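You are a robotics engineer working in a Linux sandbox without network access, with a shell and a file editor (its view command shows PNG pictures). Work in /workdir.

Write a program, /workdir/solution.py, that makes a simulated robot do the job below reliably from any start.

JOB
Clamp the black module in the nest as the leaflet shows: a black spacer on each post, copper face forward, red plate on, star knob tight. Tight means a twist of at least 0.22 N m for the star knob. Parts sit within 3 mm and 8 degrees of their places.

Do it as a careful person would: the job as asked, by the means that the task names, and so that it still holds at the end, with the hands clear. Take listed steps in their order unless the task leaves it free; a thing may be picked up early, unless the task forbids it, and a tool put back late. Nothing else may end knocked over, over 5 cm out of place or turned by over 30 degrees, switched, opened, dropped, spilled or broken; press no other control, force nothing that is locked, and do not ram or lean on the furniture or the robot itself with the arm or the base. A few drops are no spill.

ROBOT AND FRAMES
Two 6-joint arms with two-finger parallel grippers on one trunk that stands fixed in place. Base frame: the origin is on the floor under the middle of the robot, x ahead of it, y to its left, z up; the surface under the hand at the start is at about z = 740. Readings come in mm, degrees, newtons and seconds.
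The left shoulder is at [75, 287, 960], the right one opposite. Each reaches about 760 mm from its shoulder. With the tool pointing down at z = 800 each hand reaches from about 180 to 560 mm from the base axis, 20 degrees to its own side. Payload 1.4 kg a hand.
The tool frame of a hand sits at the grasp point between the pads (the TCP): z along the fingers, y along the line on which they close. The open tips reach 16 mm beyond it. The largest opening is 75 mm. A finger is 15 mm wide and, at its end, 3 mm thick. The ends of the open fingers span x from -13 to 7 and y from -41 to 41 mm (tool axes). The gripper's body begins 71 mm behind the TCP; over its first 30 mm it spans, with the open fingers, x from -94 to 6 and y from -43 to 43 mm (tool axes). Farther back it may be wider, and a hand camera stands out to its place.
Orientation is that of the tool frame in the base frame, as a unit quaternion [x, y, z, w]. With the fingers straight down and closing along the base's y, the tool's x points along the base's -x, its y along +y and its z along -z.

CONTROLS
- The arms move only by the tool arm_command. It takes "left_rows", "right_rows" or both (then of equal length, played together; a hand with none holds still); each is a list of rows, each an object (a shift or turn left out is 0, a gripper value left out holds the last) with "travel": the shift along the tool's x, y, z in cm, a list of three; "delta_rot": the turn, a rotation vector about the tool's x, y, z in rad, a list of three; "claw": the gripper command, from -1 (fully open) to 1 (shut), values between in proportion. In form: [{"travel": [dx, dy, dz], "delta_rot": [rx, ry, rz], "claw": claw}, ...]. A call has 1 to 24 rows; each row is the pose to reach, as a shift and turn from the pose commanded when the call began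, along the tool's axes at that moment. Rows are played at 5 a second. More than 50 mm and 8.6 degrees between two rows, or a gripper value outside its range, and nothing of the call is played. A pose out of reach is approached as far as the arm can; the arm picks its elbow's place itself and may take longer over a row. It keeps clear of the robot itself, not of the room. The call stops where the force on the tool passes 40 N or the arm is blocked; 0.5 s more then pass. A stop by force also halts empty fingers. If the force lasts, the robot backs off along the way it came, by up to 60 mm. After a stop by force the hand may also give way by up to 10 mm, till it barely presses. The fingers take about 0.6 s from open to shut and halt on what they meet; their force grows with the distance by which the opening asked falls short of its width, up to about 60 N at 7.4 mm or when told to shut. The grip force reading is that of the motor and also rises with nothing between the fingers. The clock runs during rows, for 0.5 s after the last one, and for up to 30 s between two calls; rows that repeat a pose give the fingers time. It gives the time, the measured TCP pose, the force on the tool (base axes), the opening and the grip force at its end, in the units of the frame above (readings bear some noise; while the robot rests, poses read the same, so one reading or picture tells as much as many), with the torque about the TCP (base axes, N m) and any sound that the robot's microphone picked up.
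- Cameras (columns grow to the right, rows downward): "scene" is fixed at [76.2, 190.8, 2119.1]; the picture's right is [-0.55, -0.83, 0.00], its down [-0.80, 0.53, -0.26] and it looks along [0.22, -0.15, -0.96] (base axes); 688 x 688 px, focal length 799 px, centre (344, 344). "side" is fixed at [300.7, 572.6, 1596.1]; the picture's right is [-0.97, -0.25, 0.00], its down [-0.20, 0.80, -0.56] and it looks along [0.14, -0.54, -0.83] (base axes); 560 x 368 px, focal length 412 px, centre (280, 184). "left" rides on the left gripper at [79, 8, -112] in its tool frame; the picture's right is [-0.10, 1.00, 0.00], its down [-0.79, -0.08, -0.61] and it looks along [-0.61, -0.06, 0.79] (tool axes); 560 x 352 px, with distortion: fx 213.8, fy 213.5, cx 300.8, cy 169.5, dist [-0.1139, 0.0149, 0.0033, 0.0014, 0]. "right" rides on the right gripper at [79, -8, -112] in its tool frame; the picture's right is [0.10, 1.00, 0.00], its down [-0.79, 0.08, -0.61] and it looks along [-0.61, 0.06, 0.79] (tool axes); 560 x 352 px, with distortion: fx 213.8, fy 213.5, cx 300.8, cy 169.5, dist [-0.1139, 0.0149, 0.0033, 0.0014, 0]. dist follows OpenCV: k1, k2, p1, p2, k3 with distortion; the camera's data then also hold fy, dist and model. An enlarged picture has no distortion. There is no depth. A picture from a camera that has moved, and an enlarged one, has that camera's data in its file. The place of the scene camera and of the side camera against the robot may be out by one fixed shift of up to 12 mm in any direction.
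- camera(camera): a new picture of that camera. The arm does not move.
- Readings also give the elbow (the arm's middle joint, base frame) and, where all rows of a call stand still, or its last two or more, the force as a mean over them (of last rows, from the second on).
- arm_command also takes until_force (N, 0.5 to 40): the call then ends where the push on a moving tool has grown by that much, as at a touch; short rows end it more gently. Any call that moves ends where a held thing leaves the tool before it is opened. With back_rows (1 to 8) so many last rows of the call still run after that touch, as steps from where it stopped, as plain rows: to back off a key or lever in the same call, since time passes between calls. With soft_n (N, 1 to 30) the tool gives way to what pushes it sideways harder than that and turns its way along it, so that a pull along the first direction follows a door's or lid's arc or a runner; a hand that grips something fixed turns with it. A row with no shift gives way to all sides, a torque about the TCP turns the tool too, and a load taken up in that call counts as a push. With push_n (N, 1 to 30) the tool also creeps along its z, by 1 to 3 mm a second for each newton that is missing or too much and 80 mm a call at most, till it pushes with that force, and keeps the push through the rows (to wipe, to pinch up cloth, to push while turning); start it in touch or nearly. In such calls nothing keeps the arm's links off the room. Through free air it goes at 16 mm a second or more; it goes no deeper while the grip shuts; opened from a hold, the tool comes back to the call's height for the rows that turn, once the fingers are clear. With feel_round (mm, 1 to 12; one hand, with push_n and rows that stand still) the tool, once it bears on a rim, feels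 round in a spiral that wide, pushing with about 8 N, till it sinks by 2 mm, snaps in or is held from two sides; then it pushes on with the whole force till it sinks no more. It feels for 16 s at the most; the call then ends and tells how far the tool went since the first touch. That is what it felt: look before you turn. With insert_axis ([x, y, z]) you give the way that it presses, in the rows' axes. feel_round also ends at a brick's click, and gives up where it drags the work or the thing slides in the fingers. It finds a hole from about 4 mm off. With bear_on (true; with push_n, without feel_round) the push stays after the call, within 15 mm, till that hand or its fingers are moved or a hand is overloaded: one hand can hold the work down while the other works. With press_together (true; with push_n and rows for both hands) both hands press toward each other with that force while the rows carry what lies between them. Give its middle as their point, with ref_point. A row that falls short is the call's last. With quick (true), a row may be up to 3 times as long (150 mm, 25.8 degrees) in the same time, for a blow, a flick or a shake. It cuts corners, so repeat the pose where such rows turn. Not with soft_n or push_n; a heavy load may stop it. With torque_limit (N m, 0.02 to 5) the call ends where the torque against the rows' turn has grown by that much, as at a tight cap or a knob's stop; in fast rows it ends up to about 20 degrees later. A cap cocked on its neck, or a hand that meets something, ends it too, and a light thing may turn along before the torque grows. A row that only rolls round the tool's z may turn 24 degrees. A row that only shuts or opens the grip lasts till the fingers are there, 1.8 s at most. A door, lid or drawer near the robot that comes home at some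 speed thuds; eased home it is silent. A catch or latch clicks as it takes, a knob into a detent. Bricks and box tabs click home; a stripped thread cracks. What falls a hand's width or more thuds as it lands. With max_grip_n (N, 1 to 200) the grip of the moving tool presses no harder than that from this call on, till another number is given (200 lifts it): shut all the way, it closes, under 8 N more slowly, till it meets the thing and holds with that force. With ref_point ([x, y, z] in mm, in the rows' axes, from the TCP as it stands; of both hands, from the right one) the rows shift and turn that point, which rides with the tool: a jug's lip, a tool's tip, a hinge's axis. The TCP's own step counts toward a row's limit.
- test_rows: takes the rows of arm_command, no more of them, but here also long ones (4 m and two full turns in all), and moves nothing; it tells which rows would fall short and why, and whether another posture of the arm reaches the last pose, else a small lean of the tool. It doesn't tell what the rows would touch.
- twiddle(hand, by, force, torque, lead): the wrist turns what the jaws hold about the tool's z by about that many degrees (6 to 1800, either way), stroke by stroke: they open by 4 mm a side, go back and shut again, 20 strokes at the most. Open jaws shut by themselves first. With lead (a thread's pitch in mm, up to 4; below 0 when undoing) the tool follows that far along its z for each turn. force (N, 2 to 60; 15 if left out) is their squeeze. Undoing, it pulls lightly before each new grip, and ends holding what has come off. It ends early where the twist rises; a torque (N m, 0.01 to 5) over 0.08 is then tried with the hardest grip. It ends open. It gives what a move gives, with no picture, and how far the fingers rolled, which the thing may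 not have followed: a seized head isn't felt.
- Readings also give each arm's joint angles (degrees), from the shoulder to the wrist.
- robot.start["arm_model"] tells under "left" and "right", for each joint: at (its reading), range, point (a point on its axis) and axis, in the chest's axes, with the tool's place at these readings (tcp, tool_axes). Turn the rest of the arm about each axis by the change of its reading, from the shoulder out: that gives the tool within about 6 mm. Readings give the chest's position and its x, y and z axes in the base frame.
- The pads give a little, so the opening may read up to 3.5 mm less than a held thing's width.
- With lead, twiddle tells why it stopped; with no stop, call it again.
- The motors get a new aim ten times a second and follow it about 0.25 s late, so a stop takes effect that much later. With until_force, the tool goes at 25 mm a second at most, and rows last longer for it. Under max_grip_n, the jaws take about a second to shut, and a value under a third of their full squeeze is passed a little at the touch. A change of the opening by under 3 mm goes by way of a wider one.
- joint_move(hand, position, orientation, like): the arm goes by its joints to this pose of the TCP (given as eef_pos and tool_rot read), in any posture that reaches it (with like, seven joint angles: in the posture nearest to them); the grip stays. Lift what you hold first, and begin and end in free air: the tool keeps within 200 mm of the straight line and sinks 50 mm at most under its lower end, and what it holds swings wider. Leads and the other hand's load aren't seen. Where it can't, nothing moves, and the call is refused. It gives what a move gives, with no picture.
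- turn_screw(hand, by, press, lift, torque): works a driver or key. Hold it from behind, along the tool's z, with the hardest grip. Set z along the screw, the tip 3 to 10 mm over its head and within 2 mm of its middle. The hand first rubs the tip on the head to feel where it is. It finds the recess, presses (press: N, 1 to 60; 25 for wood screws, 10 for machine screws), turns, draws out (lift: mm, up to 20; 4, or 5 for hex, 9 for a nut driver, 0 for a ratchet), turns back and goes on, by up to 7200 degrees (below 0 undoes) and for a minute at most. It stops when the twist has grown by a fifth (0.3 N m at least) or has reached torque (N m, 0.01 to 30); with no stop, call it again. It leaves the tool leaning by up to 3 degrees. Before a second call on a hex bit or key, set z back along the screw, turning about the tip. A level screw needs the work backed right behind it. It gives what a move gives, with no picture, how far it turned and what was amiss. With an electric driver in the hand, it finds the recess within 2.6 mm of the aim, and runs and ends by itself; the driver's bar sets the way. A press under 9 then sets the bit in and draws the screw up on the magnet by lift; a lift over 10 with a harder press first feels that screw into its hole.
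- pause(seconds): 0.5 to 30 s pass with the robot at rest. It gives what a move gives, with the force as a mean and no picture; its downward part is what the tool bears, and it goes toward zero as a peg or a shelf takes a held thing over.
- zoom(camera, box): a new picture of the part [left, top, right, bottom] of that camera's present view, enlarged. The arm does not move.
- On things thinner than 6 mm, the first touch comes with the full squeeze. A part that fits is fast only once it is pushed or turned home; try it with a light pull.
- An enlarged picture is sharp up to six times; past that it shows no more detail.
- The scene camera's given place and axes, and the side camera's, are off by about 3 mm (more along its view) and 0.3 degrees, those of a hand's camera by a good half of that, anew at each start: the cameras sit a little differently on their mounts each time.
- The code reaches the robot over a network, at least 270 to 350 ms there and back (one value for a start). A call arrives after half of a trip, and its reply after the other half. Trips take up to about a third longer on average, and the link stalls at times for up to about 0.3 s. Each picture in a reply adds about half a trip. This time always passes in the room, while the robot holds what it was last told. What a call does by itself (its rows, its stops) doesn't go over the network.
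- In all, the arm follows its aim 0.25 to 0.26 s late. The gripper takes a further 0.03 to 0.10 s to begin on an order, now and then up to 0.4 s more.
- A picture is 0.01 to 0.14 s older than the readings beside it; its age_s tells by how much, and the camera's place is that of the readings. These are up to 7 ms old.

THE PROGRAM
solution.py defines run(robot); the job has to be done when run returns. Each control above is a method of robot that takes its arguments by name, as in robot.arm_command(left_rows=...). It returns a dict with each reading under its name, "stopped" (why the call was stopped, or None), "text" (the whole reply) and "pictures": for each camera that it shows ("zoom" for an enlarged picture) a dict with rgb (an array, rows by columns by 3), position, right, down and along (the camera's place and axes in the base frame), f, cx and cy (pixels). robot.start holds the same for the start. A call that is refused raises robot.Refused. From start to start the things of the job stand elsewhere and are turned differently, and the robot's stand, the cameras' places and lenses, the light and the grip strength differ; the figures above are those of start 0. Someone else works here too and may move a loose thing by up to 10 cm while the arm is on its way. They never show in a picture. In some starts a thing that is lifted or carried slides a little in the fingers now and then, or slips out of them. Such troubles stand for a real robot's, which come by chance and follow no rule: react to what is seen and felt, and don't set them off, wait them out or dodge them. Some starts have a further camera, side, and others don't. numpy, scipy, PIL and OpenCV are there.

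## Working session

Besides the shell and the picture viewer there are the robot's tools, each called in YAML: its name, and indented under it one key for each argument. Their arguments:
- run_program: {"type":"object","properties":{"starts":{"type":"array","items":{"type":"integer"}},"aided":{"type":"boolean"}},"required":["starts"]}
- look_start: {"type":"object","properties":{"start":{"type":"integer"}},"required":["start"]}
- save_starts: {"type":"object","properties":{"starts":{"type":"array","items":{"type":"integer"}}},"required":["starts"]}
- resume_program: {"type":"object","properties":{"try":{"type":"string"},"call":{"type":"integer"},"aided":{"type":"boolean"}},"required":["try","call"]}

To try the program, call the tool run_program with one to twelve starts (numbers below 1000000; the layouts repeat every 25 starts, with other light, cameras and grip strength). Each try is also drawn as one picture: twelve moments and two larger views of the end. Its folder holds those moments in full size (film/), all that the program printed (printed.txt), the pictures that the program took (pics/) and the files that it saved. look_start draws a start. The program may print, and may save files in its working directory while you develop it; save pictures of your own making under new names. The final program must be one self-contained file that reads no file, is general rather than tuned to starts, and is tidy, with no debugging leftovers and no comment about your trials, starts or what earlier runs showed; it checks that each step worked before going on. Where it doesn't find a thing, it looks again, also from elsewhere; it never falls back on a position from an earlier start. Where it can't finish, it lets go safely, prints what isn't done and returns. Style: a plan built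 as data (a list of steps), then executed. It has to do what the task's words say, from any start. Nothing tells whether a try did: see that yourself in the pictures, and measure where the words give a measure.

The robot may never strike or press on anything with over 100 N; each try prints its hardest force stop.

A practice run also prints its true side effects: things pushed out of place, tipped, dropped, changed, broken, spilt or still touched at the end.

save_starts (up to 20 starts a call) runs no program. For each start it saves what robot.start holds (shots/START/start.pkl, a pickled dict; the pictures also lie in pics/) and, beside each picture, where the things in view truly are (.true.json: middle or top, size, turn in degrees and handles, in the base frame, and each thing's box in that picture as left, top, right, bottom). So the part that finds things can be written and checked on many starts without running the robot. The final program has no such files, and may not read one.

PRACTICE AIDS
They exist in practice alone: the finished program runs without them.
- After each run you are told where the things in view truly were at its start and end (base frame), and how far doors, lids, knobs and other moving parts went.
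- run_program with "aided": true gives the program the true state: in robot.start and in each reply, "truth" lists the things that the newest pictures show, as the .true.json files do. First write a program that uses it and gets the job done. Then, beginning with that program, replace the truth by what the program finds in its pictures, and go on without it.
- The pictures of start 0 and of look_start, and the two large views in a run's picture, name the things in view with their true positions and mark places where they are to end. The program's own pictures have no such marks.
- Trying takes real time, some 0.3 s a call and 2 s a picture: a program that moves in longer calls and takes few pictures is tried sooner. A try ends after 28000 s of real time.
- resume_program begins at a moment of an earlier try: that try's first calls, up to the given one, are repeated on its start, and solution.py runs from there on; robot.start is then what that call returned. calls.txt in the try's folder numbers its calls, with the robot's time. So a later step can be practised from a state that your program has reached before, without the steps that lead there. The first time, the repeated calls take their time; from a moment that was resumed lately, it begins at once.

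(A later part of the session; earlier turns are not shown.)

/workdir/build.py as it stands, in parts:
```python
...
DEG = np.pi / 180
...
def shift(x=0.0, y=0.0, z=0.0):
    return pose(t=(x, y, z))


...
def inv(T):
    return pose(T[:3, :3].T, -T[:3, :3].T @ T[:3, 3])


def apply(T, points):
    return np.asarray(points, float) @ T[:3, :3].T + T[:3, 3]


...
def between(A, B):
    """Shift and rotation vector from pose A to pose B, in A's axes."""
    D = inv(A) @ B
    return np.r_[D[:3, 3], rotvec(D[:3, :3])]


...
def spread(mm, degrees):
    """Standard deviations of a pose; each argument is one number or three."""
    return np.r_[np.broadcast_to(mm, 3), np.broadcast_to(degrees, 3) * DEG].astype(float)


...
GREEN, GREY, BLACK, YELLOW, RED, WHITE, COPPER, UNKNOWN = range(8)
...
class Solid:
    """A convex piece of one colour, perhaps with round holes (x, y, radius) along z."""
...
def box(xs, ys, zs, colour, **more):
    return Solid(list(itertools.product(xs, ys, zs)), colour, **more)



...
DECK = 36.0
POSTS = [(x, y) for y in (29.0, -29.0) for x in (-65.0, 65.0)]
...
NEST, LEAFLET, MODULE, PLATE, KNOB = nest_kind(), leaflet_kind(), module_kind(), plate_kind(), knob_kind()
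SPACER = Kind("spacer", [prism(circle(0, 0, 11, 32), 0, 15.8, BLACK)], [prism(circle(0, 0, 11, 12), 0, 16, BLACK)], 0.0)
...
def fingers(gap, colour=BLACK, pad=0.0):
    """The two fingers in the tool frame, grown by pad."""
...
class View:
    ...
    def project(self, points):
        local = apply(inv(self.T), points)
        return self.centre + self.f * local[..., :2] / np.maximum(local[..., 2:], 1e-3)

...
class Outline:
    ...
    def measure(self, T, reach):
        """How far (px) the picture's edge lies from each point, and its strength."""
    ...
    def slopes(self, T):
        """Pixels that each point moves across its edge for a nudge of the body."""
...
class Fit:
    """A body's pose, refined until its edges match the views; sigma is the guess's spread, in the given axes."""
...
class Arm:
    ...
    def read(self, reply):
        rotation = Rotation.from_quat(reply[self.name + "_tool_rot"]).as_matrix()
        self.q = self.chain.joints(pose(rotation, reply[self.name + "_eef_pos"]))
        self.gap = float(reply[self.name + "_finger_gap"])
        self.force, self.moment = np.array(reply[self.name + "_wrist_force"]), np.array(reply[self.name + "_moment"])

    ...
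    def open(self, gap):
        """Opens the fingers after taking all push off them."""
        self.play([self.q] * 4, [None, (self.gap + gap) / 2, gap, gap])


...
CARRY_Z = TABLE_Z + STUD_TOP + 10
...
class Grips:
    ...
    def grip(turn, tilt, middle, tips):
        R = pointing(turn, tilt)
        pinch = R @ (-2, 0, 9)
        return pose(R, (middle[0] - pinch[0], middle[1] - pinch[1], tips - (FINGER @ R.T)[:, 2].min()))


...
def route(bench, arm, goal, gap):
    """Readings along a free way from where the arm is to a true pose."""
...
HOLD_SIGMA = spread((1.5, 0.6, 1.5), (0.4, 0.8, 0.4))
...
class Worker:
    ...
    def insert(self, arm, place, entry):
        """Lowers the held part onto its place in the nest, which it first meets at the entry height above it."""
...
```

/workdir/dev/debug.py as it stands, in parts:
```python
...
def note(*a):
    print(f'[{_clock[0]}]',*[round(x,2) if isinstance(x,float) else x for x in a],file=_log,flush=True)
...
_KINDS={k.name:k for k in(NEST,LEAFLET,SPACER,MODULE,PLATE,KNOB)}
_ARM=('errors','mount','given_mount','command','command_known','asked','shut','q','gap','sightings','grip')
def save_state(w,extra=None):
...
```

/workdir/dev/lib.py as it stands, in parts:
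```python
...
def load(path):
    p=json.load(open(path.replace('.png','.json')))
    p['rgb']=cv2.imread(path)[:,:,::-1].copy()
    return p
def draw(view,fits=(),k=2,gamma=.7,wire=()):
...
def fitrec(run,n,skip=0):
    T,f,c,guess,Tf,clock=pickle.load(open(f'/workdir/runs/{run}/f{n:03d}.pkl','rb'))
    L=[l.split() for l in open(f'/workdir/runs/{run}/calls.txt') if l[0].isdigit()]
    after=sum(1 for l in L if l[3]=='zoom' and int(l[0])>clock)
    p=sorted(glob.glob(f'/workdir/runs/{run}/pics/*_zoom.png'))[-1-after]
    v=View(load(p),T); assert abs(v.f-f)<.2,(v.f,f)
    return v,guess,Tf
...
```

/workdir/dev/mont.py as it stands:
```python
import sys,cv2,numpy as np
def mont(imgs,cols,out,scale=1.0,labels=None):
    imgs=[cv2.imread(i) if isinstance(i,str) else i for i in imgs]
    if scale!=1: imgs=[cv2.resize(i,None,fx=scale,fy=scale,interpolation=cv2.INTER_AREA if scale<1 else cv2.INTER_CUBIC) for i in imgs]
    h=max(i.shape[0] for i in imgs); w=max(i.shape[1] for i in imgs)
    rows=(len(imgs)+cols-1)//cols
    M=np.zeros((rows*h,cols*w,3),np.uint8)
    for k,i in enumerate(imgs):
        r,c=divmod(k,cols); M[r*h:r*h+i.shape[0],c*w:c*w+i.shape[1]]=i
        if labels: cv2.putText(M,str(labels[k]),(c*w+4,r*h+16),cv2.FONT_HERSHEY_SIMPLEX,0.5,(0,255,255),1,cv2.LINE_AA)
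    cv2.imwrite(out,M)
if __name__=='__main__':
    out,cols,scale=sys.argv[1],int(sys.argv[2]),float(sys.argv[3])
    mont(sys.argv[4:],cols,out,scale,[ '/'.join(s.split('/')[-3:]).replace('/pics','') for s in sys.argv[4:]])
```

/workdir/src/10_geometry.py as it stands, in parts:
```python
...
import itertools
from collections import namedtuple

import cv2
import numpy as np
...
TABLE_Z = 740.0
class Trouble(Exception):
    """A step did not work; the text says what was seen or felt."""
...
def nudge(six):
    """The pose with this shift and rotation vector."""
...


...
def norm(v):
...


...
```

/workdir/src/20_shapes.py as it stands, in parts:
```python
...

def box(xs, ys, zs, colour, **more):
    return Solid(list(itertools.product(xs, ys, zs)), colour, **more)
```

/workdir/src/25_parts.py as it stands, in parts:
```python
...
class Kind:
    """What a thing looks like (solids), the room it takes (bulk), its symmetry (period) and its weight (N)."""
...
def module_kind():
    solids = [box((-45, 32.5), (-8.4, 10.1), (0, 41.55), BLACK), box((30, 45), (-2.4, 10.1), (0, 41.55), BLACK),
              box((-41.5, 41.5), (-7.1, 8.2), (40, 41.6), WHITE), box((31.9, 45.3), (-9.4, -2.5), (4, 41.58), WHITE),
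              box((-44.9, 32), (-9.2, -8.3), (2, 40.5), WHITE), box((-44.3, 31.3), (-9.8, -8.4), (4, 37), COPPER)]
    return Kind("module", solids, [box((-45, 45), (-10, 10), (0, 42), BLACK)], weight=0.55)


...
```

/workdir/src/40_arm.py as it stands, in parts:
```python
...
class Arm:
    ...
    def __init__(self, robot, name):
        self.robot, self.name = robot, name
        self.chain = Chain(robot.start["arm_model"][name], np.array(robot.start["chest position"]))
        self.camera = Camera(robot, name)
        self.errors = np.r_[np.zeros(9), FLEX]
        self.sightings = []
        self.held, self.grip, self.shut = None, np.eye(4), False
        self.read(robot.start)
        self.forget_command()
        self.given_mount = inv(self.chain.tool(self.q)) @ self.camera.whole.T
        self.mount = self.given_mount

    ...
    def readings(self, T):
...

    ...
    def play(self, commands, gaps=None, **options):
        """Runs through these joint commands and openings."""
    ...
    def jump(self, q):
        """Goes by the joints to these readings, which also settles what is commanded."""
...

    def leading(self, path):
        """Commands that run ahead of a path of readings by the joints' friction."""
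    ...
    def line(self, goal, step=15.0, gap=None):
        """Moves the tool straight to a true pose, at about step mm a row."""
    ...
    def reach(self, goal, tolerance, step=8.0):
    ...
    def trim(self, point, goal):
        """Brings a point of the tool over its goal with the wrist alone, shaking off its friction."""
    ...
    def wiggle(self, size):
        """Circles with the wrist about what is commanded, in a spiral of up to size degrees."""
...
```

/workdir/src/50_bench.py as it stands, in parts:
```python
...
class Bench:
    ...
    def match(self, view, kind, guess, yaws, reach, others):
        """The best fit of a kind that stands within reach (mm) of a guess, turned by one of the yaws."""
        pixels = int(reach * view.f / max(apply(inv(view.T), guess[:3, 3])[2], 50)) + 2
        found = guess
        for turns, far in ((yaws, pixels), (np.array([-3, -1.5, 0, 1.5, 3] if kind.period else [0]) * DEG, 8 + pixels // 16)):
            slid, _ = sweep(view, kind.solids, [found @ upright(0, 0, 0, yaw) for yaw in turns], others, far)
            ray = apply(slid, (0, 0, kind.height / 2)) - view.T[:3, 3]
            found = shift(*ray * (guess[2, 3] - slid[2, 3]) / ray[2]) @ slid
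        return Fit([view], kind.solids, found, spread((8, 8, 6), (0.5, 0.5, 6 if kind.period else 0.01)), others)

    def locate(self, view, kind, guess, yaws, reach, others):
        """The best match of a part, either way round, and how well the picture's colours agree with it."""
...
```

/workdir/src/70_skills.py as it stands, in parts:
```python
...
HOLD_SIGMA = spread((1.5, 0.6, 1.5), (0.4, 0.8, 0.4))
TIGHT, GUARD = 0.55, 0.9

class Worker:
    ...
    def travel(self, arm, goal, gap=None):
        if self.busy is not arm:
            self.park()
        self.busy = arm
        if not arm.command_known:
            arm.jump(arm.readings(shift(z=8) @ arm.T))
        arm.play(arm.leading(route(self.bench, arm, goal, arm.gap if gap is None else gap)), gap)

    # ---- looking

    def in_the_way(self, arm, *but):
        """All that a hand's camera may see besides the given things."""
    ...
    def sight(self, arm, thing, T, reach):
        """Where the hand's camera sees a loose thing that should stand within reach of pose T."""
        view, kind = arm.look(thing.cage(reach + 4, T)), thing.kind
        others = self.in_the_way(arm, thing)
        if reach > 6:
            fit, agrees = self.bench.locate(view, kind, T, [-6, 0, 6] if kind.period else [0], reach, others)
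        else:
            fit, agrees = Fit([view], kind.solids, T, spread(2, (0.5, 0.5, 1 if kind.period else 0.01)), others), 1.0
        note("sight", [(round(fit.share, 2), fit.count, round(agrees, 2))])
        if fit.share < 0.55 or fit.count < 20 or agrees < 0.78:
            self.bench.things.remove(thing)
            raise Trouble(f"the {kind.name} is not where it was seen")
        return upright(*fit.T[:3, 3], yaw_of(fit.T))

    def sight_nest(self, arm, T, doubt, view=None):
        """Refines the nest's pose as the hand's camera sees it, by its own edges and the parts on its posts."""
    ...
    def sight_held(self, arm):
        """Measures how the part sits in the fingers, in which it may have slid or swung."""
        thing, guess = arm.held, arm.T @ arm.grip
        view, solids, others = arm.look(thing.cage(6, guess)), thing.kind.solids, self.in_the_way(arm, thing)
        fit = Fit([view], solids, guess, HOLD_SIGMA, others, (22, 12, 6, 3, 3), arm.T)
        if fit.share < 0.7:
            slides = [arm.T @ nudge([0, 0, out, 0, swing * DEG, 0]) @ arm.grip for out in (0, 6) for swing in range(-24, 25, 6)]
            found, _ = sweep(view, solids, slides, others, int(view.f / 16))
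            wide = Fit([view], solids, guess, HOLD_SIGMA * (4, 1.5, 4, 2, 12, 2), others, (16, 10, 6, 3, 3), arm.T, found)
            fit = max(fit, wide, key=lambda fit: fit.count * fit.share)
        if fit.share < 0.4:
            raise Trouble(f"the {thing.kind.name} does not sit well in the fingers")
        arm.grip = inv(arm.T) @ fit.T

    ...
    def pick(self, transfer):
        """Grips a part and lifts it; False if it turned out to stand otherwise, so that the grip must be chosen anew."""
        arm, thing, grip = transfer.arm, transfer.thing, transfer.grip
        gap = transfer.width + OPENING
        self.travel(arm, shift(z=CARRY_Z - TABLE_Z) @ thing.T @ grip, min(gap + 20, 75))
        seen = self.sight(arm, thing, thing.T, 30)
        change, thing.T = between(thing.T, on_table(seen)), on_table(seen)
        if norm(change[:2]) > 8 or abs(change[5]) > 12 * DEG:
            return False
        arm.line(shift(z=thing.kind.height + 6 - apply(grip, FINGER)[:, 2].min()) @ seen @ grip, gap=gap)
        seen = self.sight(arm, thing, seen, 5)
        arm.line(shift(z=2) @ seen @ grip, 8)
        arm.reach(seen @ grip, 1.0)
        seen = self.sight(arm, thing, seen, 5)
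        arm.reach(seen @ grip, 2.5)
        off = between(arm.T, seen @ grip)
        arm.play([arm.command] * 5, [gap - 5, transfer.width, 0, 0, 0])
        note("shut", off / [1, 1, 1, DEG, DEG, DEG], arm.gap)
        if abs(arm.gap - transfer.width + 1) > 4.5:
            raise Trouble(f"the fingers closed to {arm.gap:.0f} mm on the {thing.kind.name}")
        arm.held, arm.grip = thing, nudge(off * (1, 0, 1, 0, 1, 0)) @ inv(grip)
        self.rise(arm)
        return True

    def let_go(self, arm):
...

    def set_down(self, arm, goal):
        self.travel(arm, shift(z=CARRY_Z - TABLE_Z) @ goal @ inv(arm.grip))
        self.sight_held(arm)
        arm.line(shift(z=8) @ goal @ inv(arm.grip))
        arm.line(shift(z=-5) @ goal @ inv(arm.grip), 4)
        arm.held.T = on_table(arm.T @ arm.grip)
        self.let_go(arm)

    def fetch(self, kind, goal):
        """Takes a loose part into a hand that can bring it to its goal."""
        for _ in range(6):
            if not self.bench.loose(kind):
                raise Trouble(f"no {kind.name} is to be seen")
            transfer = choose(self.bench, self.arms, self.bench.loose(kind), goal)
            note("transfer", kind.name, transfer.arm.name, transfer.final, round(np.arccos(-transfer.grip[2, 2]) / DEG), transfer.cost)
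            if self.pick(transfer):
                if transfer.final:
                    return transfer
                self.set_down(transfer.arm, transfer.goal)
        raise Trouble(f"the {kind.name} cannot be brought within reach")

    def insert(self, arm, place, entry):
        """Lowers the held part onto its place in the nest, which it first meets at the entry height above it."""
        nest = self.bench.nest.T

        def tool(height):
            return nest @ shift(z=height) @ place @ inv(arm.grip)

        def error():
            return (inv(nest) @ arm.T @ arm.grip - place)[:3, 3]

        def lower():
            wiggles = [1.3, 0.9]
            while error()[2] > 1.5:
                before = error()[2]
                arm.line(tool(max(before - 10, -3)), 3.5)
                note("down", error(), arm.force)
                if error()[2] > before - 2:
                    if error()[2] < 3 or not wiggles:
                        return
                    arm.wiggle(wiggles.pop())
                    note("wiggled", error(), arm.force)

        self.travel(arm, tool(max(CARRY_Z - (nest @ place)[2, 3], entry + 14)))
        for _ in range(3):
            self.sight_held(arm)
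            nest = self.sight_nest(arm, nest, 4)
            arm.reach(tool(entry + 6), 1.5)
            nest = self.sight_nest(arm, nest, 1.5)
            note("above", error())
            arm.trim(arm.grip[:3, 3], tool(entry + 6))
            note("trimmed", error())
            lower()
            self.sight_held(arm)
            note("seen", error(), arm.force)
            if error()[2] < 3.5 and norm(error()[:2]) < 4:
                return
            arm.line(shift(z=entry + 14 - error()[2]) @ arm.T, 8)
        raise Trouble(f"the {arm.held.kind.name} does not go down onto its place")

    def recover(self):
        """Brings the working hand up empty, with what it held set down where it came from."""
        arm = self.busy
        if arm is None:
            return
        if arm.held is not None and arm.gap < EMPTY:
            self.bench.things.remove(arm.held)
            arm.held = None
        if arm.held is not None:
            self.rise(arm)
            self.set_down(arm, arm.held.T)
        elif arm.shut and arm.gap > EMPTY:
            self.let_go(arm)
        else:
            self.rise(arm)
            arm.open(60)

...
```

```bash
cd /workdir && show(){ awk -v a=$2 -v b=$3 '{n=substr($1,2,length($1)-2)+0; if(n>=a&&n<=b) print}' runs/$1/log.txt | cut -c1-${4:-95}; }; show 016_start52 60 82; echo; show 016_start28 74 94; echo; show 016_start57 188 221
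```

```text
[60]  fit 18 sight_nest 0.95 315 [ 0.4 -0.4  0.2 -0.   0.  -0.1]
[60] above [-0.2  0.  31.5]
[60] trimmed [-0.2  0.  31.5]
[61] down [-0.3  1.5 20.6] [ 5.1 -4.3  1.1]
[62] down [0.5 0.7 8.2] [-4.8  3.6  0.9]
[63] down [ 0.7  0.7 -0.9] [ 0.9 -0.2  3.9]
[64]  fit 19 sight_held 0.93 14 [ 0.1 -0.5  0.  -0.1 -0.  -0. ]
[64] seen [ 1.   0.3 -0.9] [ 0.9 -0.2  3.9]
[67]  fit 20 sight_nest 0.95 327 [ 0.6 -1.2 -1.8 -0.   0.1 -0.3]
[67]  fit 21 confirm 1.0 25 [-0.1  0.1 -0.3  0.   0.  -0.1]
[67] confirm [ 0.   0.1 -0.3] 1.0 25 0.96
[67] STEP 2 put a spacer on post 2
[67] STATE 2
[67] transfer spacer left True 38 22.61
[69]  fit 22 sight 1.0 43 [ 1.2  4.4 -4.8  0.   0.   0. ]
[69] sight [(1.0, 43, 0.99)]
[71]  fit 23 sight 0.35 35 [ 1.4 -0.3  0.3  0.1  0.2 -0. ]
[71] sight [(0.35, 35, 1.0)]
[71] TROUBLE put a spacer on post 2 the spacer is not where it was seen
[73] STEP 2 put a spacer on post 2
[73] STATE 2
[76] transfer spacer left True 38 22.65
[78]  fit 24 sight 1.0 55 [ 4.5 -0.  -4.2  0.1  0.  -0. ]
[78] sight [(1.0, 55, 0.99)]
[80]  fit 25 sight 0.37 40 [ 0.2 -1.   0.9  0.2 -0.   0. ]
[80] sight [(0.37, 40, 1.0)]
[80] TROUBLE put a spacer on post 2 the spacer is not where it was seen
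[82] STEP 2 put a spacer on post 2
[82] STATE 2

[74] shut [-1.1 -0.5 -1.3 -0.   0.1  0.1] 20.8
[77]  fit 25 sight_held 1.0 59 [-0.3 -0.7 -0.7 -0.   0.   0. ]
[78]  fit 26 sight_nest 0.96 433 [ 0.   1.4 -0.8  0.2  0.2 -0.1]
[81]  fit 27 sight_nest 0.95 436 [-0.5  0.2  0.8  0.1  0.1 -0. ]
[81] above [ 0.7  0.  31.3]
[81] trimmed [ 0.7  0.  31.3]
[82] down [-1.9  1.6 27.6] [1.2 0.5 6.2]
[83] down [-0.3  2.1 27.4] [-0.5  1.4  8.7]
[84] wiggled [-0.2  2.8 27.4] [-2.2 -0.8  8.1]
[85] down [-1.1  2.4 27. ] [-1.4 -0.2 10.9]
[86] wiggled [-2.   3.4 27.1] [-3.4 -1.4  9.9]
[87] down [-0.8  3.6 27.1] [-1.6 -0.6 11.1]
[88]  fit 28 sight_held 0.98 56 [-0.3 -0.1  0.  -0.1  0.1 -0. ]
[88] seen [-0.7  3.9 27.1] [-1.6 -0.6 11.1]
[90]  fit 29 sight_held 0.98 61 [-0.5 -0.1  0.2 -0.   0.1 -0. ]
[91]  fit 30 sight_nest 0.95 430 [ 0.2  0.   0.   0.   0.  -0. ]
[94]  fit 31 sight_nest 0.95 443 [ 0.7 -0.  -0.5 -0.  -0.1  0. ]
[94] above [ 0.9 -2.1 31.5]

[189]  fit 63 sight 0.9 183 [-0.5 -0.2  1.3 -0.1 -0.1  0.1]
[189] sight [(0.9, 183, 1.0)]
[190] shut [ 1.1 -1.2 -0.6 -0.1  0.1  0.1] 19.4
[193]  fit 64 sight_held 0.71 66 [ 1.  -0.6 -1.  -0.2  0.  -0.1]
[194]  fit 65 sight_nest 0.97 348 [ 0.5 -0.1 -0.6 -0.1  0.2 -0.1]
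[197]  fit 66 sight_nest 0.98 258 [-0.   0.   0.3 -0.1  0.  -0. ]
[197] above [ 1.5 -0.6 29.3]
[198] trimmed [ 0.3 -0.3 28.4]
[199] down [-0.3 -0.5 26.5] [4.6 3.8 5.6]
[200] wiggled [-0.5 -0.5 25.5] [1.8 1.6 6. ]
[201] down [-1.6 -0.2 23. ] [-5.2 -1.9  6. ]
[202] down [-3.  -0.3 20.8] [-3.3 -0.3  6.8]
[203] down [-3.4  0.1 19.3] [-3.4  0.8  6.9]
[204] wiggled [-4.5 -0.  16.5] [-1.7  0.4  6.6]
[205] down [-4.5  0.1 16. ] [0.2 3.4 9.6]
[206]  fit 67 sight_held 0.34 31 [ 0.4 -0.1  0.1 -0.  -0.   0. ]
[206]  fit 68 sight_held 0.84 74 [ 6.5 -0.6  4.7 -0.6 -8.7  0. ]
[206] seen [ 2.  -0.4 20.6] [0.2 3.4 9.6]
[208]  fit 69 sight_held 0.85 72 [ 0.4 -0.  -0.1 -0.1 -0.   0.1]
[209]  fit 70 sight_nest 0.98 261 [ 0.2  0.6  0.8  0.2  0.1 -0.1]
[212]  fit 71 sight_nest 0.99 276 [-0.8 -0.8 -0.4  0.  -0.   0. ]
[212] above [ 2.  -1.  30.2]
[214] trimmed [ 0.2 -0.6 30.5]
[215] down [-0.4 -1.7 28.1] [-0.3 -0.3  4.4]
[216] down [ 0.5 -1.6 27.4] [-2.9 -0.8  9.6]
[217] wiggled [ 0.2 -1.  26.6] [-0.4  0.   7.9]
[218] down [ 0.1 -0.7 26.3] [-1.4  0.8 10.6]
[219] wiggled [-2.7 -0.6 22.5] [-4.5 -0.4  6.9]
[220] down [-3.9 -0.2 19.5] [-1.9  0.1  8.2]
[221] down [-5.3  0.2 15.7] [-2.1  1.1  8. ]
```

```bash
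cd /workdir && show(){ awk -v a=$2 -v b=$3 '{n=substr($1,2,length($1)-2)+0; if(n>=a&&n<=b) print}' runs/$1/log.txt | cut -c1-${4:-95}; }; show 016_start57 222 242 | grep -v "down\|wigg"; python3 dev/mont.py /tmp/m.png 3 0.7 runs/016_start52/f022.jpg runs/016_start52/f023.jpg runs/016_start57/f064.jpg runs/016_start57/f066.jpg runs/016_start57/f068.jpg runs/016_start57/f071.jpg
```

```text
[223]  fit 72 sight_held 0.46 39 [ 0.9  0.3  0.2 -0.1 -0.1 -0.2]
[223]  fit 73 sight_held 0.83 76 [  6.4  -0.2   4.   -0.6 -11.5  -0. ]
[223] seen [ 0.5 -0.1 17.8] [-2.4  0.5  9.9]
[225]  fit 74 sight_held 0.78 65 [ 0.1  0.  -0.2 -0.1 -0.1  0. ]
[226]  fit 75 sight_nest 0.98 281 [ 0.4  0.7  0.5  0.2 -0.   0. ]
[229]  fit 76 sight_nest 0.94 265 [-0.6 -0.2  0.3 -0.  -0.1 -0. ]
[229] above [ 1.2 -1.1 30. ]
[232] trimmed [ 0.8 -1.7 28.9]
[241]  fit 77 sight_held 0.34 27 [ 0.4 -0.1  0.  -0.1 -0.  -0.1]
[241]  fit 78 sight_held 0.52 36 [ 7.  -0.2 -1.8 -0.5 -7.4  0. ]
[241] seen [-1.8 -2.  14. ] [-2.7 -3.6  8.2]
```

View /tmp/m.png

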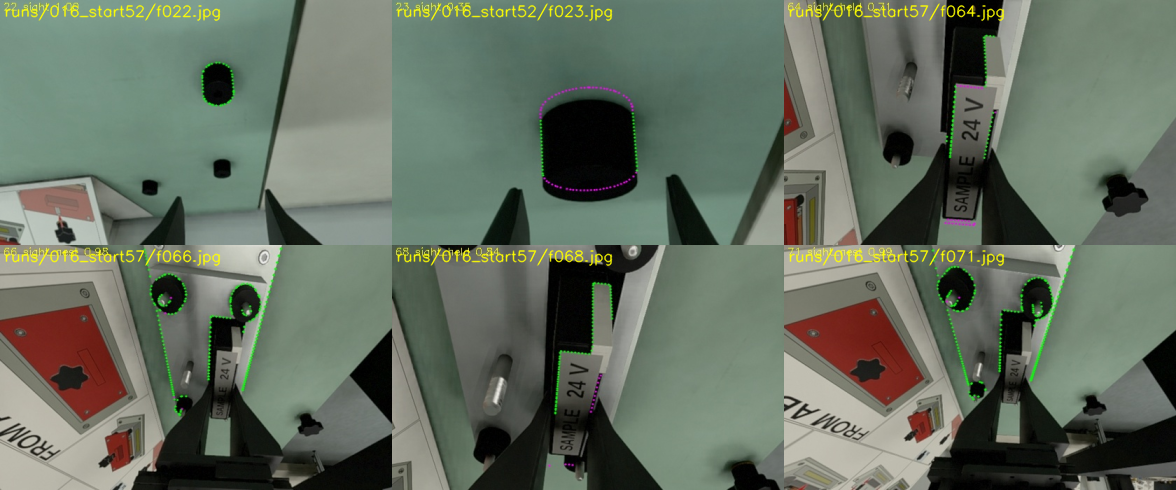

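```bash
cd /workdir && cat > /tmp/t.py <<'EOF'
import sys; sys.path.insert(0,'/workdir/dev')
from lib import *
import base64,zlib
run='016_start57'
st=sorted(glob.glob(f'runs/{run}/state*.b64'),key=lambda f:int(f.split('state')[-1][:-4]))[-1]
d=pickle.loads(zlib.decompress(base64.b64decode(open(st).read())))
ims=[]
for n in (63,64,69,74):
    v,g,T=fitrec(run,n); N=d['things'][0][1]
    hand=min((v.T@inv(a['mount']) for a in d['arms']),key=lambda H:abs((inv(H)@g)[1,3]))
    others=[(fingers(19.3 if n>63 else 31,UNKNOWN,1.),hand),(NEST.solids,N)]+[(SPACER.solids,N@shift(x,y,DECK)) for x,y in POSTS]
    for s in (HOLD_SIGMA,HOLD_SIGMA*(4,1.5,4,2,12,2)):
        f=Fit([v],MODULE.solids,g,s,others,(22,12,6,3,3),hand); print(n,round(f.share,2),f.count,between(g,f.T)/[1,1,1,DEG,DEG,DEG])
    im=draw(v,[f],k=2,gamma=.55); c=int(v.project(apply(T,(0,0,30)))[0]*2); ims.append(im[:,max(c-140,0):c+140])
mont(ims,4,'/tmp/m.png')
EOF
python3 /tmp/t.py
```

```text
63 0.9 139 [-0.51 -0.1   1.22 -0.01 -0.14  0.05]
63 0.9 138 [-0.3  -0.2   1.39 -0.13 -0.25  0.1 ]
64 0.71 66 [ 1.01 -0.61 -1.02 -0.19  0.   -0.1 ]
64 0.84 78 [ 2.85 -0.54 -2.3   0.02 -1.44  0.05]
69 0.86 71 [ 0.38 -0.02 -0.08 -0.1  -0.02  0.1 ]
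69 0.91 70 [ 0.19 -0.04 -0.72 -0.18 -0.31  0.02]
74 0.83 62 [ 0.09  0.02 -0.2  -0.08 -0.05  0.06]
74 0.84 66 [-0.14 -0.01 -0.94 -0.15 -0.56  0.  ]
```

View /tmp/m.png

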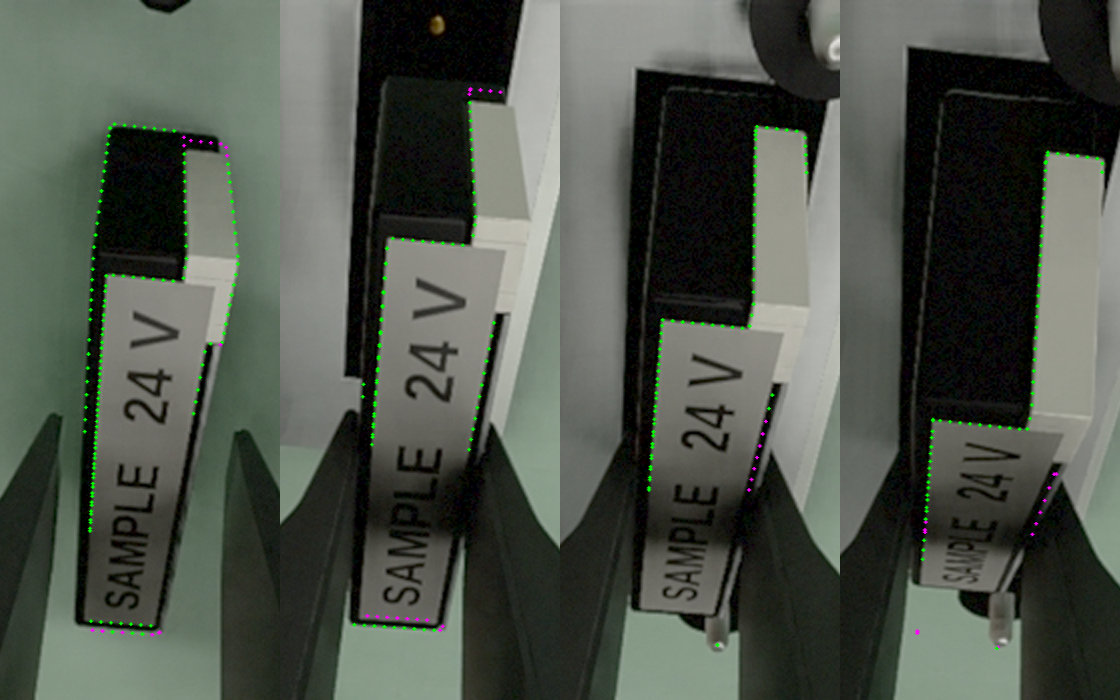

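```bash
cd /workdir && cat > /tmp/t.py <<'EOF'
import sys; sys.path.insert(0,'/workdir/dev')
from lib import *
recs=[]
for run in sorted(os.path.basename(r) for r in glob.glob('runs/01[56]_start*')):
    k=None; last=None
    for l in open(f'/workdir/runs/{run}/log.txt'):
        p=l.split()
        if p[1]=='transfer': k=p[2]
        if k=='module' and p[1]=='fit' and p[3] in('sight',) and int(p[5])>100:
            v,g,T=fitrec(run,int(p[2])); recs.append((run,int(p[2]),v,T))
pickle.dump(recs,open('/tmp/modrecs.pkl','wb')); print(len(recs))
eyes=np.array([apply(inv(T),v.T[:3,3]) for _,_,v,T in recs])
pick=[eyes[:,0].argmax(),eyes[:,0].argmin(),eyes[:,1].argmax(),eyes[:,1].argmin()]
print(eyes[pick],eyes.min(0),eyes.max(0))
ims=[]
for i in pick:
    _,_,v,T=recs[i]; im=draw(v,[],k=2,gamma=.5); c=int(v.project(apply(T,(0,0,30)))[0]*2); ims.append(im[40:,max(c-140,0):c+140])
mont(ims,4,'/tmp/m.png')
EOF
python3 /tmp/t.py
```

```text
60
[[ 129.07    7.08  108.13]
 [-134.3     9.4   111.55]
 [-134.3     9.4   111.55]
 [ 104.72   -9.49  162.54]] [-134.3    -9.49   92.56] [129.07   9.4  176.69]
```

View /tmp/m.png

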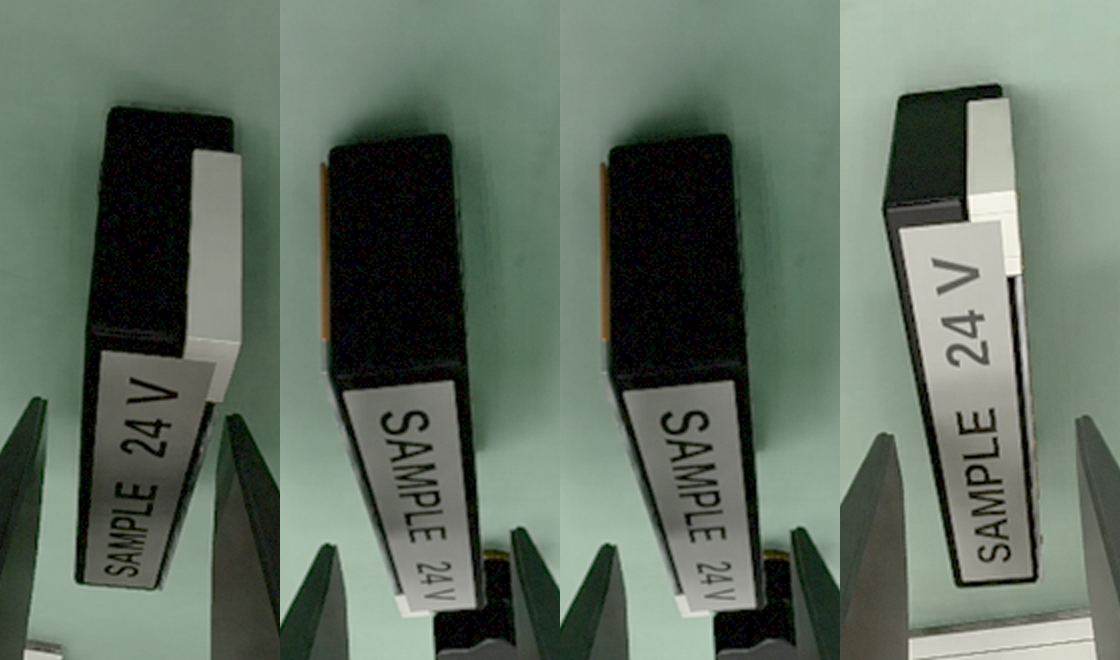

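```bash
cd /workdir && cat > dev/refit_module.py <<'EOF'
import sys; sys.path.insert(0,'/workdir/dev')
from lib import *
recs=pickle.load(open('/tmp/modrecs.pkl','rb'))[::1]
def bev(xs,ys,zs,b,colour):
    lo,hi=np.array([xs,ys,zs],float).T; pts=[]
    for c in itertools.product(*zip(lo,hi)):
        s=np.sign((lo+hi)/2-c)
        pts+=[c+b*s*(1-e) for e in np.eye(3)]
    return Solid(pts,colour)
P=np.array([[-45,45,-8.4,10.1,0,41.55],[-41.5,41.5,-7.1,8.2,40,41.6],[31.9,45.3,-9.4,-2.5,8.5,41.58],[-44.9,32,-9.2,-8.3,2,40.5],[-44.3,31.3,-9.8,-8.4,4,37]],float)
C=[BLACK,WHITE,WHITE,WHITE,COPPER]
def model(P): return [bev(*P[0].reshape(3,2),0.9,BLACK)]+[box(*p.reshape(3,2),c) for p,c in zip(P[1:],C[1:])]
sig=np.array([[.02,.02,.5,.5,.02,.3],[1,1,1,1,.001,.3],[1,.3,.5,1,3,.3],[.5,.5,.3,.001,1,1],[1,1,.3,.001,1,1]]).ravel(); P0=P.copy()
Ts=[r[3] for r in recs]
for it in range(4):
    S=model(P); H=np.diag(sig**-2.); g=-(P-P0).ravel()/sig**2; sh=[]
    for i,(run,n,v,T0) in enumerate(recs):
        eye=apply(inv(T0),v.T[:3,3]); 
        f=Fit([v],S,T0,spread(2,(.4,.4,1)),[],(8,4,3),start=Ts[i]); Ts[i]=f.T; o=f.outlines[0]
        off,st=o.measure(f.T,4); J=o.slopes(f.T); sh.append(f.share)
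        A=np.zeros((len(off),P.size))
        for k in range(len(off)):
            b=P[o.owner[k]].reshape(3,2); u=np.clip((o.points[k]-b[:,0])/(b[:,1]-b[:,0]),0,1)
            A[k,o.owner[k]*6:o.owner[k]*6+6]=np.c_[J[k,:3]*(1-u),J[k,:3]*u].ravel()
        w=np.clip((st-.15)/.3,0,1)/(1+(off/1.5)**2)**2/1.5**2
        B=(J.T*w)@J+np.diag(spread(2,(.4,.4,1))**-2.); K=(A.T*w)@J@np.linalg.inv(B)
        H+=(A.T*w)@A-K@(J.T*w)@A; g+=(A.T*w)@off-K@((J.T*w)@off-between(T0,f.T)/spread(2,(.4,.4,1))**2)
    P+=np.linalg.solve(H,g).reshape(P.shape)
    P[1,5]=max(P[1,5],P[0,5]+.05); P[2,5]=max(P[2,5],P[0,5]+.03); P[2,1]=max(P[2,1],P[0,1]+.03)
    print(np.mean(sh),np.min(sh)); 
print(P, np.sqrt(np.diag(np.linalg.inv(H))).reshape(P.shape))
d=np.array([between(r[3],T)/[1,1,1,DEG,DEG,DEG] for r,T in zip(recs,Ts)]); print(d.mean(0),d.std(0), np.mean([T[2,3] for T in Ts]))
EOF
python3 dev/refit_module.py; grep -h -A12 '"sample module"' shots/0/pics/000_scene.true.json | tr -d ' \n' | cut -c1-200
```

```text
0.966998029464523 0.792
0.973330753766809 0.7757009345794392
0.9744810965628895 0.7636363636363637
0.9742873887696031 0.7678571428571429
[[-45.    45.    -8.46  10.3   -0.    41.8 ]
 [-41.31  41.39  -7.13   8.07  40.    41.9 ]
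 [ 31.85  45.19  -9.47  -2.52   8.16  41.83]
 [-44.52  32.    -9.12  -8.3    2.91  40.53]
 [-44.36  31.3   -9.8   -8.4    3.94  37.  ]] [[0.02 0.02 0.17 0.17 0.02 0.13]
 [0.08 0.06 0.17 0.17 0.   0.12]
 [0.12 0.08 0.17 0.17 0.21 0.14]
 [0.3  0.5  0.21 0.   0.7  0.49]
 [0.95 1.   0.3  0.   0.96 1.  ]]
[ 0.04  0.05  0.01 -0.02  0.01 -0.  ] [0.3  0.09 0.49 0.1  0.11 0.07] 741.5633607921893
{"time_s":0.0,"things":[{"name":"samplemodule","centre":[440.0,-179.0,761.0],"size":[90.0,20.0,42.0],"yaw":-173.0,"tilt":0,"foot_top_z":[740.0,782.0],"box":[383,245,425,294]},{"name":"clampplate","cen
```

```bash
cd /workdir && python3 - <<'EOF'
def sub(path, a, b, n=1):
    s=open(path).read(); assert s.count(a)>=1,(path,a); open(path,'w').write(s.replace(a,b) if n==0 else s.replace(a,b,n))
def cut(path,a,b,new):
    s=open(path).read(); i=s.index(a); j=s.index(b,i) if b else len(s); open(path,'w').write(s[:i]+new+s[j:])
cut('src/20_shapes.py','def box(',None,'''def box(xs, ys, zs, colour, bevel=0.0, **more):
    corners = np.array(list(itertools.product(xs, ys, zs)), float)
    inward = bevel * np.sign(corners.mean(0) - corners)
    return Solid(np.unique(np.concatenate([corners + inward * (1 - axis) for axis in np.eye(3)]), axis=0), colour, **more)
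''')
cut('src/25_parts.py','    solids = [box((-45, 32.5)','    return Kind("module"','''    solids = [box((-45, 45), (-8.5, 10.2), (0, 41.8), BLACK, bevel=0.9), box((-41.35, 41.35), (-7.15, 8.05), (40, 41.9), WHITE),
              box((31.85, 45.2), (-9.5, -2.55), (8.2, 41.85), WHITE), box((-44.5, 32), (-9.15, -8.3), (3, 40.5), WHITE),
              box((-44.4, 31.3), (-9.8, -8.4), (4, 37), COPPER)]
''')
sub('src/50_bench.py','spread((8, 8, 6), (0.5','spread((8, 8, 2.5), (0.5')
sub('src/70_skills.py','''        if not arm.command_known:
            arm.jump(arm.readings(shift(z=8) @ arm.T))
        arm.play(arm.leading(route(self.bench, arm, goal, arm.gap if gap is None else gap)), gap)
''','''        arm.play(arm.leading(route(self.bench, arm, goal, arm.gap if gap is None else gap)), gap)
        if not arm.command_known:
            with suppress(self.robot.Refused):
                arm.jump(arm.readings(goal))
''')
sub('src/10_geometry.py','from collections import namedtuple\n','from collections import namedtuple\nfrom contextlib import suppress\n')
cut('src/70_skills.py','        if reach > 6:\n','        note("sight"','''        fit, agrees = None, 1.0
        if reach <= 8:
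            fit = Fit([view], kind.solids, T, spread(2, (0.5, 0.5, 1 if kind.period else 0.01)), others, (20, 10, 5, 3, 3))
        if fit is None or fit.share < 0.8:
            fit, agrees = self.bench.locate(view, kind, T, [-6, 0, 6] if kind.period else [0], reach, others)
''')
sub('src/70_skills.py','if fit.share < 0.55 or fit.count < 20 or agrees < 0.78:','if fit.share < 0.55 or fit.count < 20 or agrees < (0.78 if reach > 8 else 0.6):')
sub('src/70_skills.py','seen = self.sight(arm, thing, seen, 5)','seen = self.sight(arm, thing, seen, 8)')
sub('src/70_skills.py','''        if fit.share < 0.7:
            slides''','''        if fit.share < 0.85:
            slides''')
sub('src/70_skills.py','''        arm.held, arm.grip = thing, nudge(off * (1, 0, 1, 0, 1, 0)) @ inv(grip)
''','''        arm.held, arm.grip, arm.picked_at = thing, nudge(off * (1, 0, 1, 0, 1, 0)) @ inv(grip), arm.T
''')
sub('src/40_arm.py','self.held, self.grip, self.shut = None, np.eye(4), False','self.held, self.grip, self.picked_at, self.shut = None, np.eye(4), None, False')
sub('dev/debug.py',"'asked',","'asked','picked_at',")
cut('src/70_skills.py','    def set_down(','    def fetch(','''    def set_down(self, arm, goal):
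        """Stands the held part on the table, with the hand placed to it as when it was picked."""
        tool = goal @ inv(arm.held.T) @ arm.picked_at
        self.travel(arm, shift(z=CARRY_Z - TABLE_Z) @ tool)
        arm.line(shift(z=10) @ tool)
        arm.line(shift(z=-5) @ tool, 4)
        arm.held.T = goal
        self.let_go(arm)

''')
cut('src/70_skills.py','    def insert(','    def recover(','''    def insert(self, arm, place, entry):
        """Lowers the held part onto its place in the nest, which it first meets at the entry height above it."""
        nest, gripped, drift = self.bench.nest.T, arm.grip, np.zeros(2)

        def error():
            return (inv(nest) @ arm.T @ arm.grip - place)[:3, 3]

        def tool(x, y, height):
            return nest @ shift(x, y, height) @ place @ inv(arm.grip)

        def sink(aim, height):
            """Lowers the part without turning the hand; tells whether it got there."""
            arm.line(shift(*nest[:3, :3] @ (np.r_[aim, height] - error())) @ arm.T, 3.5)
            note("down", error(), arm.force)
            return error()[2] < max(height + 3.5, 3)

        def shaken_down(height):
            arm.wiggle(1.0)
            note("wiggled", error(), arm.force)
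            return error()[2] < max(height + 3.5, 3)

        self.travel(arm, tool(0, 0, max(CARRY_Z - (nest @ place)[2, 3], entry + 14)))
        for offset in np.array(PECKS):
            self.sight_held(arm)
            slid = between(gripped, arm.grip)
            if norm(slid[:3]) > 9 or norm(slid[3:]) > 8 * DEG:
                raise Trouble(f"the {arm.held.kind.name} has slid in the fingers")
            nest, aim = self.sight_nest(arm, nest, 4), offset - drift
            arm.reach(tool(*aim, entry + 6), 1.5)
            nest = self.sight_nest(arm, nest, 1.5)
            note("above", error(), aim)
            arm.trim(arm.grip[:3, 3], tool(*aim, entry + 6))
            note("trimmed", error() - (*aim, 0))
            height, going = entry - 7, sink(aim, entry - 7)
            if not going:
                drift = np.clip(drift + 0.5 * (error()[:2] - offset), -2, 2)
            while (going or shaken_down(height)) and height > -3:
                height = max(error()[2] - 11, -3)
                going = sink(offset, height)
            self.sight_held(arm)
            note("seen", error(), arm.force)
            if error()[2] < 3.5 and norm(error()[:2]) < 4.5:
                return
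            arm.line(shift(z=entry + 14 - error()[2]) @ arm.T, 8)
        raise Trouble(f"the {arm.held.kind.name} does not go down onto its place")

''')
sub('src/70_skills.py','TIGHT, GUARD','PECKS = [(0, 0), (0, 0), (1.8, 0), (-1.8, 0), (0, 1.8), (0, -1.8)]\nTIGHT, GUARD')
EOF
cat > /tmp/t.py <<'EOF'
import sys; sys.path.insert(0,'/workdir/dev')
from lib import *
import base64,zlib
run='016_start57'
st=sorted(glob.glob(f'runs/{run}/state*.b64'),key=lambda f:int(f.split('state')[-1][:-4]))[-1]
d=pickle.loads(zlib.decompress(base64.b64decode(open(st).read())))
for n in (63,64,67,69,72,74,77):
    v,g,T=fitrec(run,n); N=d['things'][0][1]
    hand=min((v.T@inv(a['mount']) for a in d['arms']),key=lambda H:abs((inv(H)@g)[1,3]))
    others=[(fingers(19.3 if n>63 else 31,UNKNOWN,1.),hand),(NEST.solids,N)]+[(SPACER.solids,N@shift(x,y,DECK)) for x,y in POSTS]
    for s in (HOLD_SIGMA,HOLD_SIGMA*(4,1.5,4,2,12,2)):
        f=Fit([v],MODULE.solids,g,s,others,(22,12,6,3,3),hand); print(n,round(f.share,2),f.count,between(g,f.T)/[1,1,1,DEG,DEG,DEG])
EOF
python3 /tmp/t.py
```

```text
63 0.97 130 [-0.19 -0.07  1.21 -0.17 -0.15  0.03]
63 0.99 132 [-0.09 -0.2   1.55 -0.32 -0.08  0.1 ]
64 0.76 58 [ 0.82 -0.48 -0.54 -0.14 -0.03 -0.01]
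64 0.99 74 [ 2.73 -0.39 -2.09  0.04 -0.95  0.1 ]
67 0.38 27 [ 0.16  0.09  0.02 -0.   -0.01  0.05]
67 0.98 81 [  9.87  -0.04   1.47  -0.14 -12.82   0.1 ]
69 0.89 64 [ 0.48  0.13 -0.41 -0.07 -0.    0.14]
69 1.0 61 [ 3.06  0.49 -3.98  0.34 -4.04  0.08]
72 0.47 37 [ 0.85  0.4   0.08 -0.06 -0.06 -0.13]
72 0.62 50 [ 8.37  0.19 -1.33 -0.43 -8.92  0.07]
74 0.78 39 [-0.24  0.16 -0.05 -0.08 -0.02  0.06]
74 0.83 45 [ 2.02  0.25 -3.77  0.01 -1.53  0.2 ]
77 0.42 25 [ 0.24 -0.05 -0.17 -0.1  -0.01 -0.04]
77 0.73 36 [ 6.97 -0.03 -1.65 -0.42 -7.62  0.09]
```

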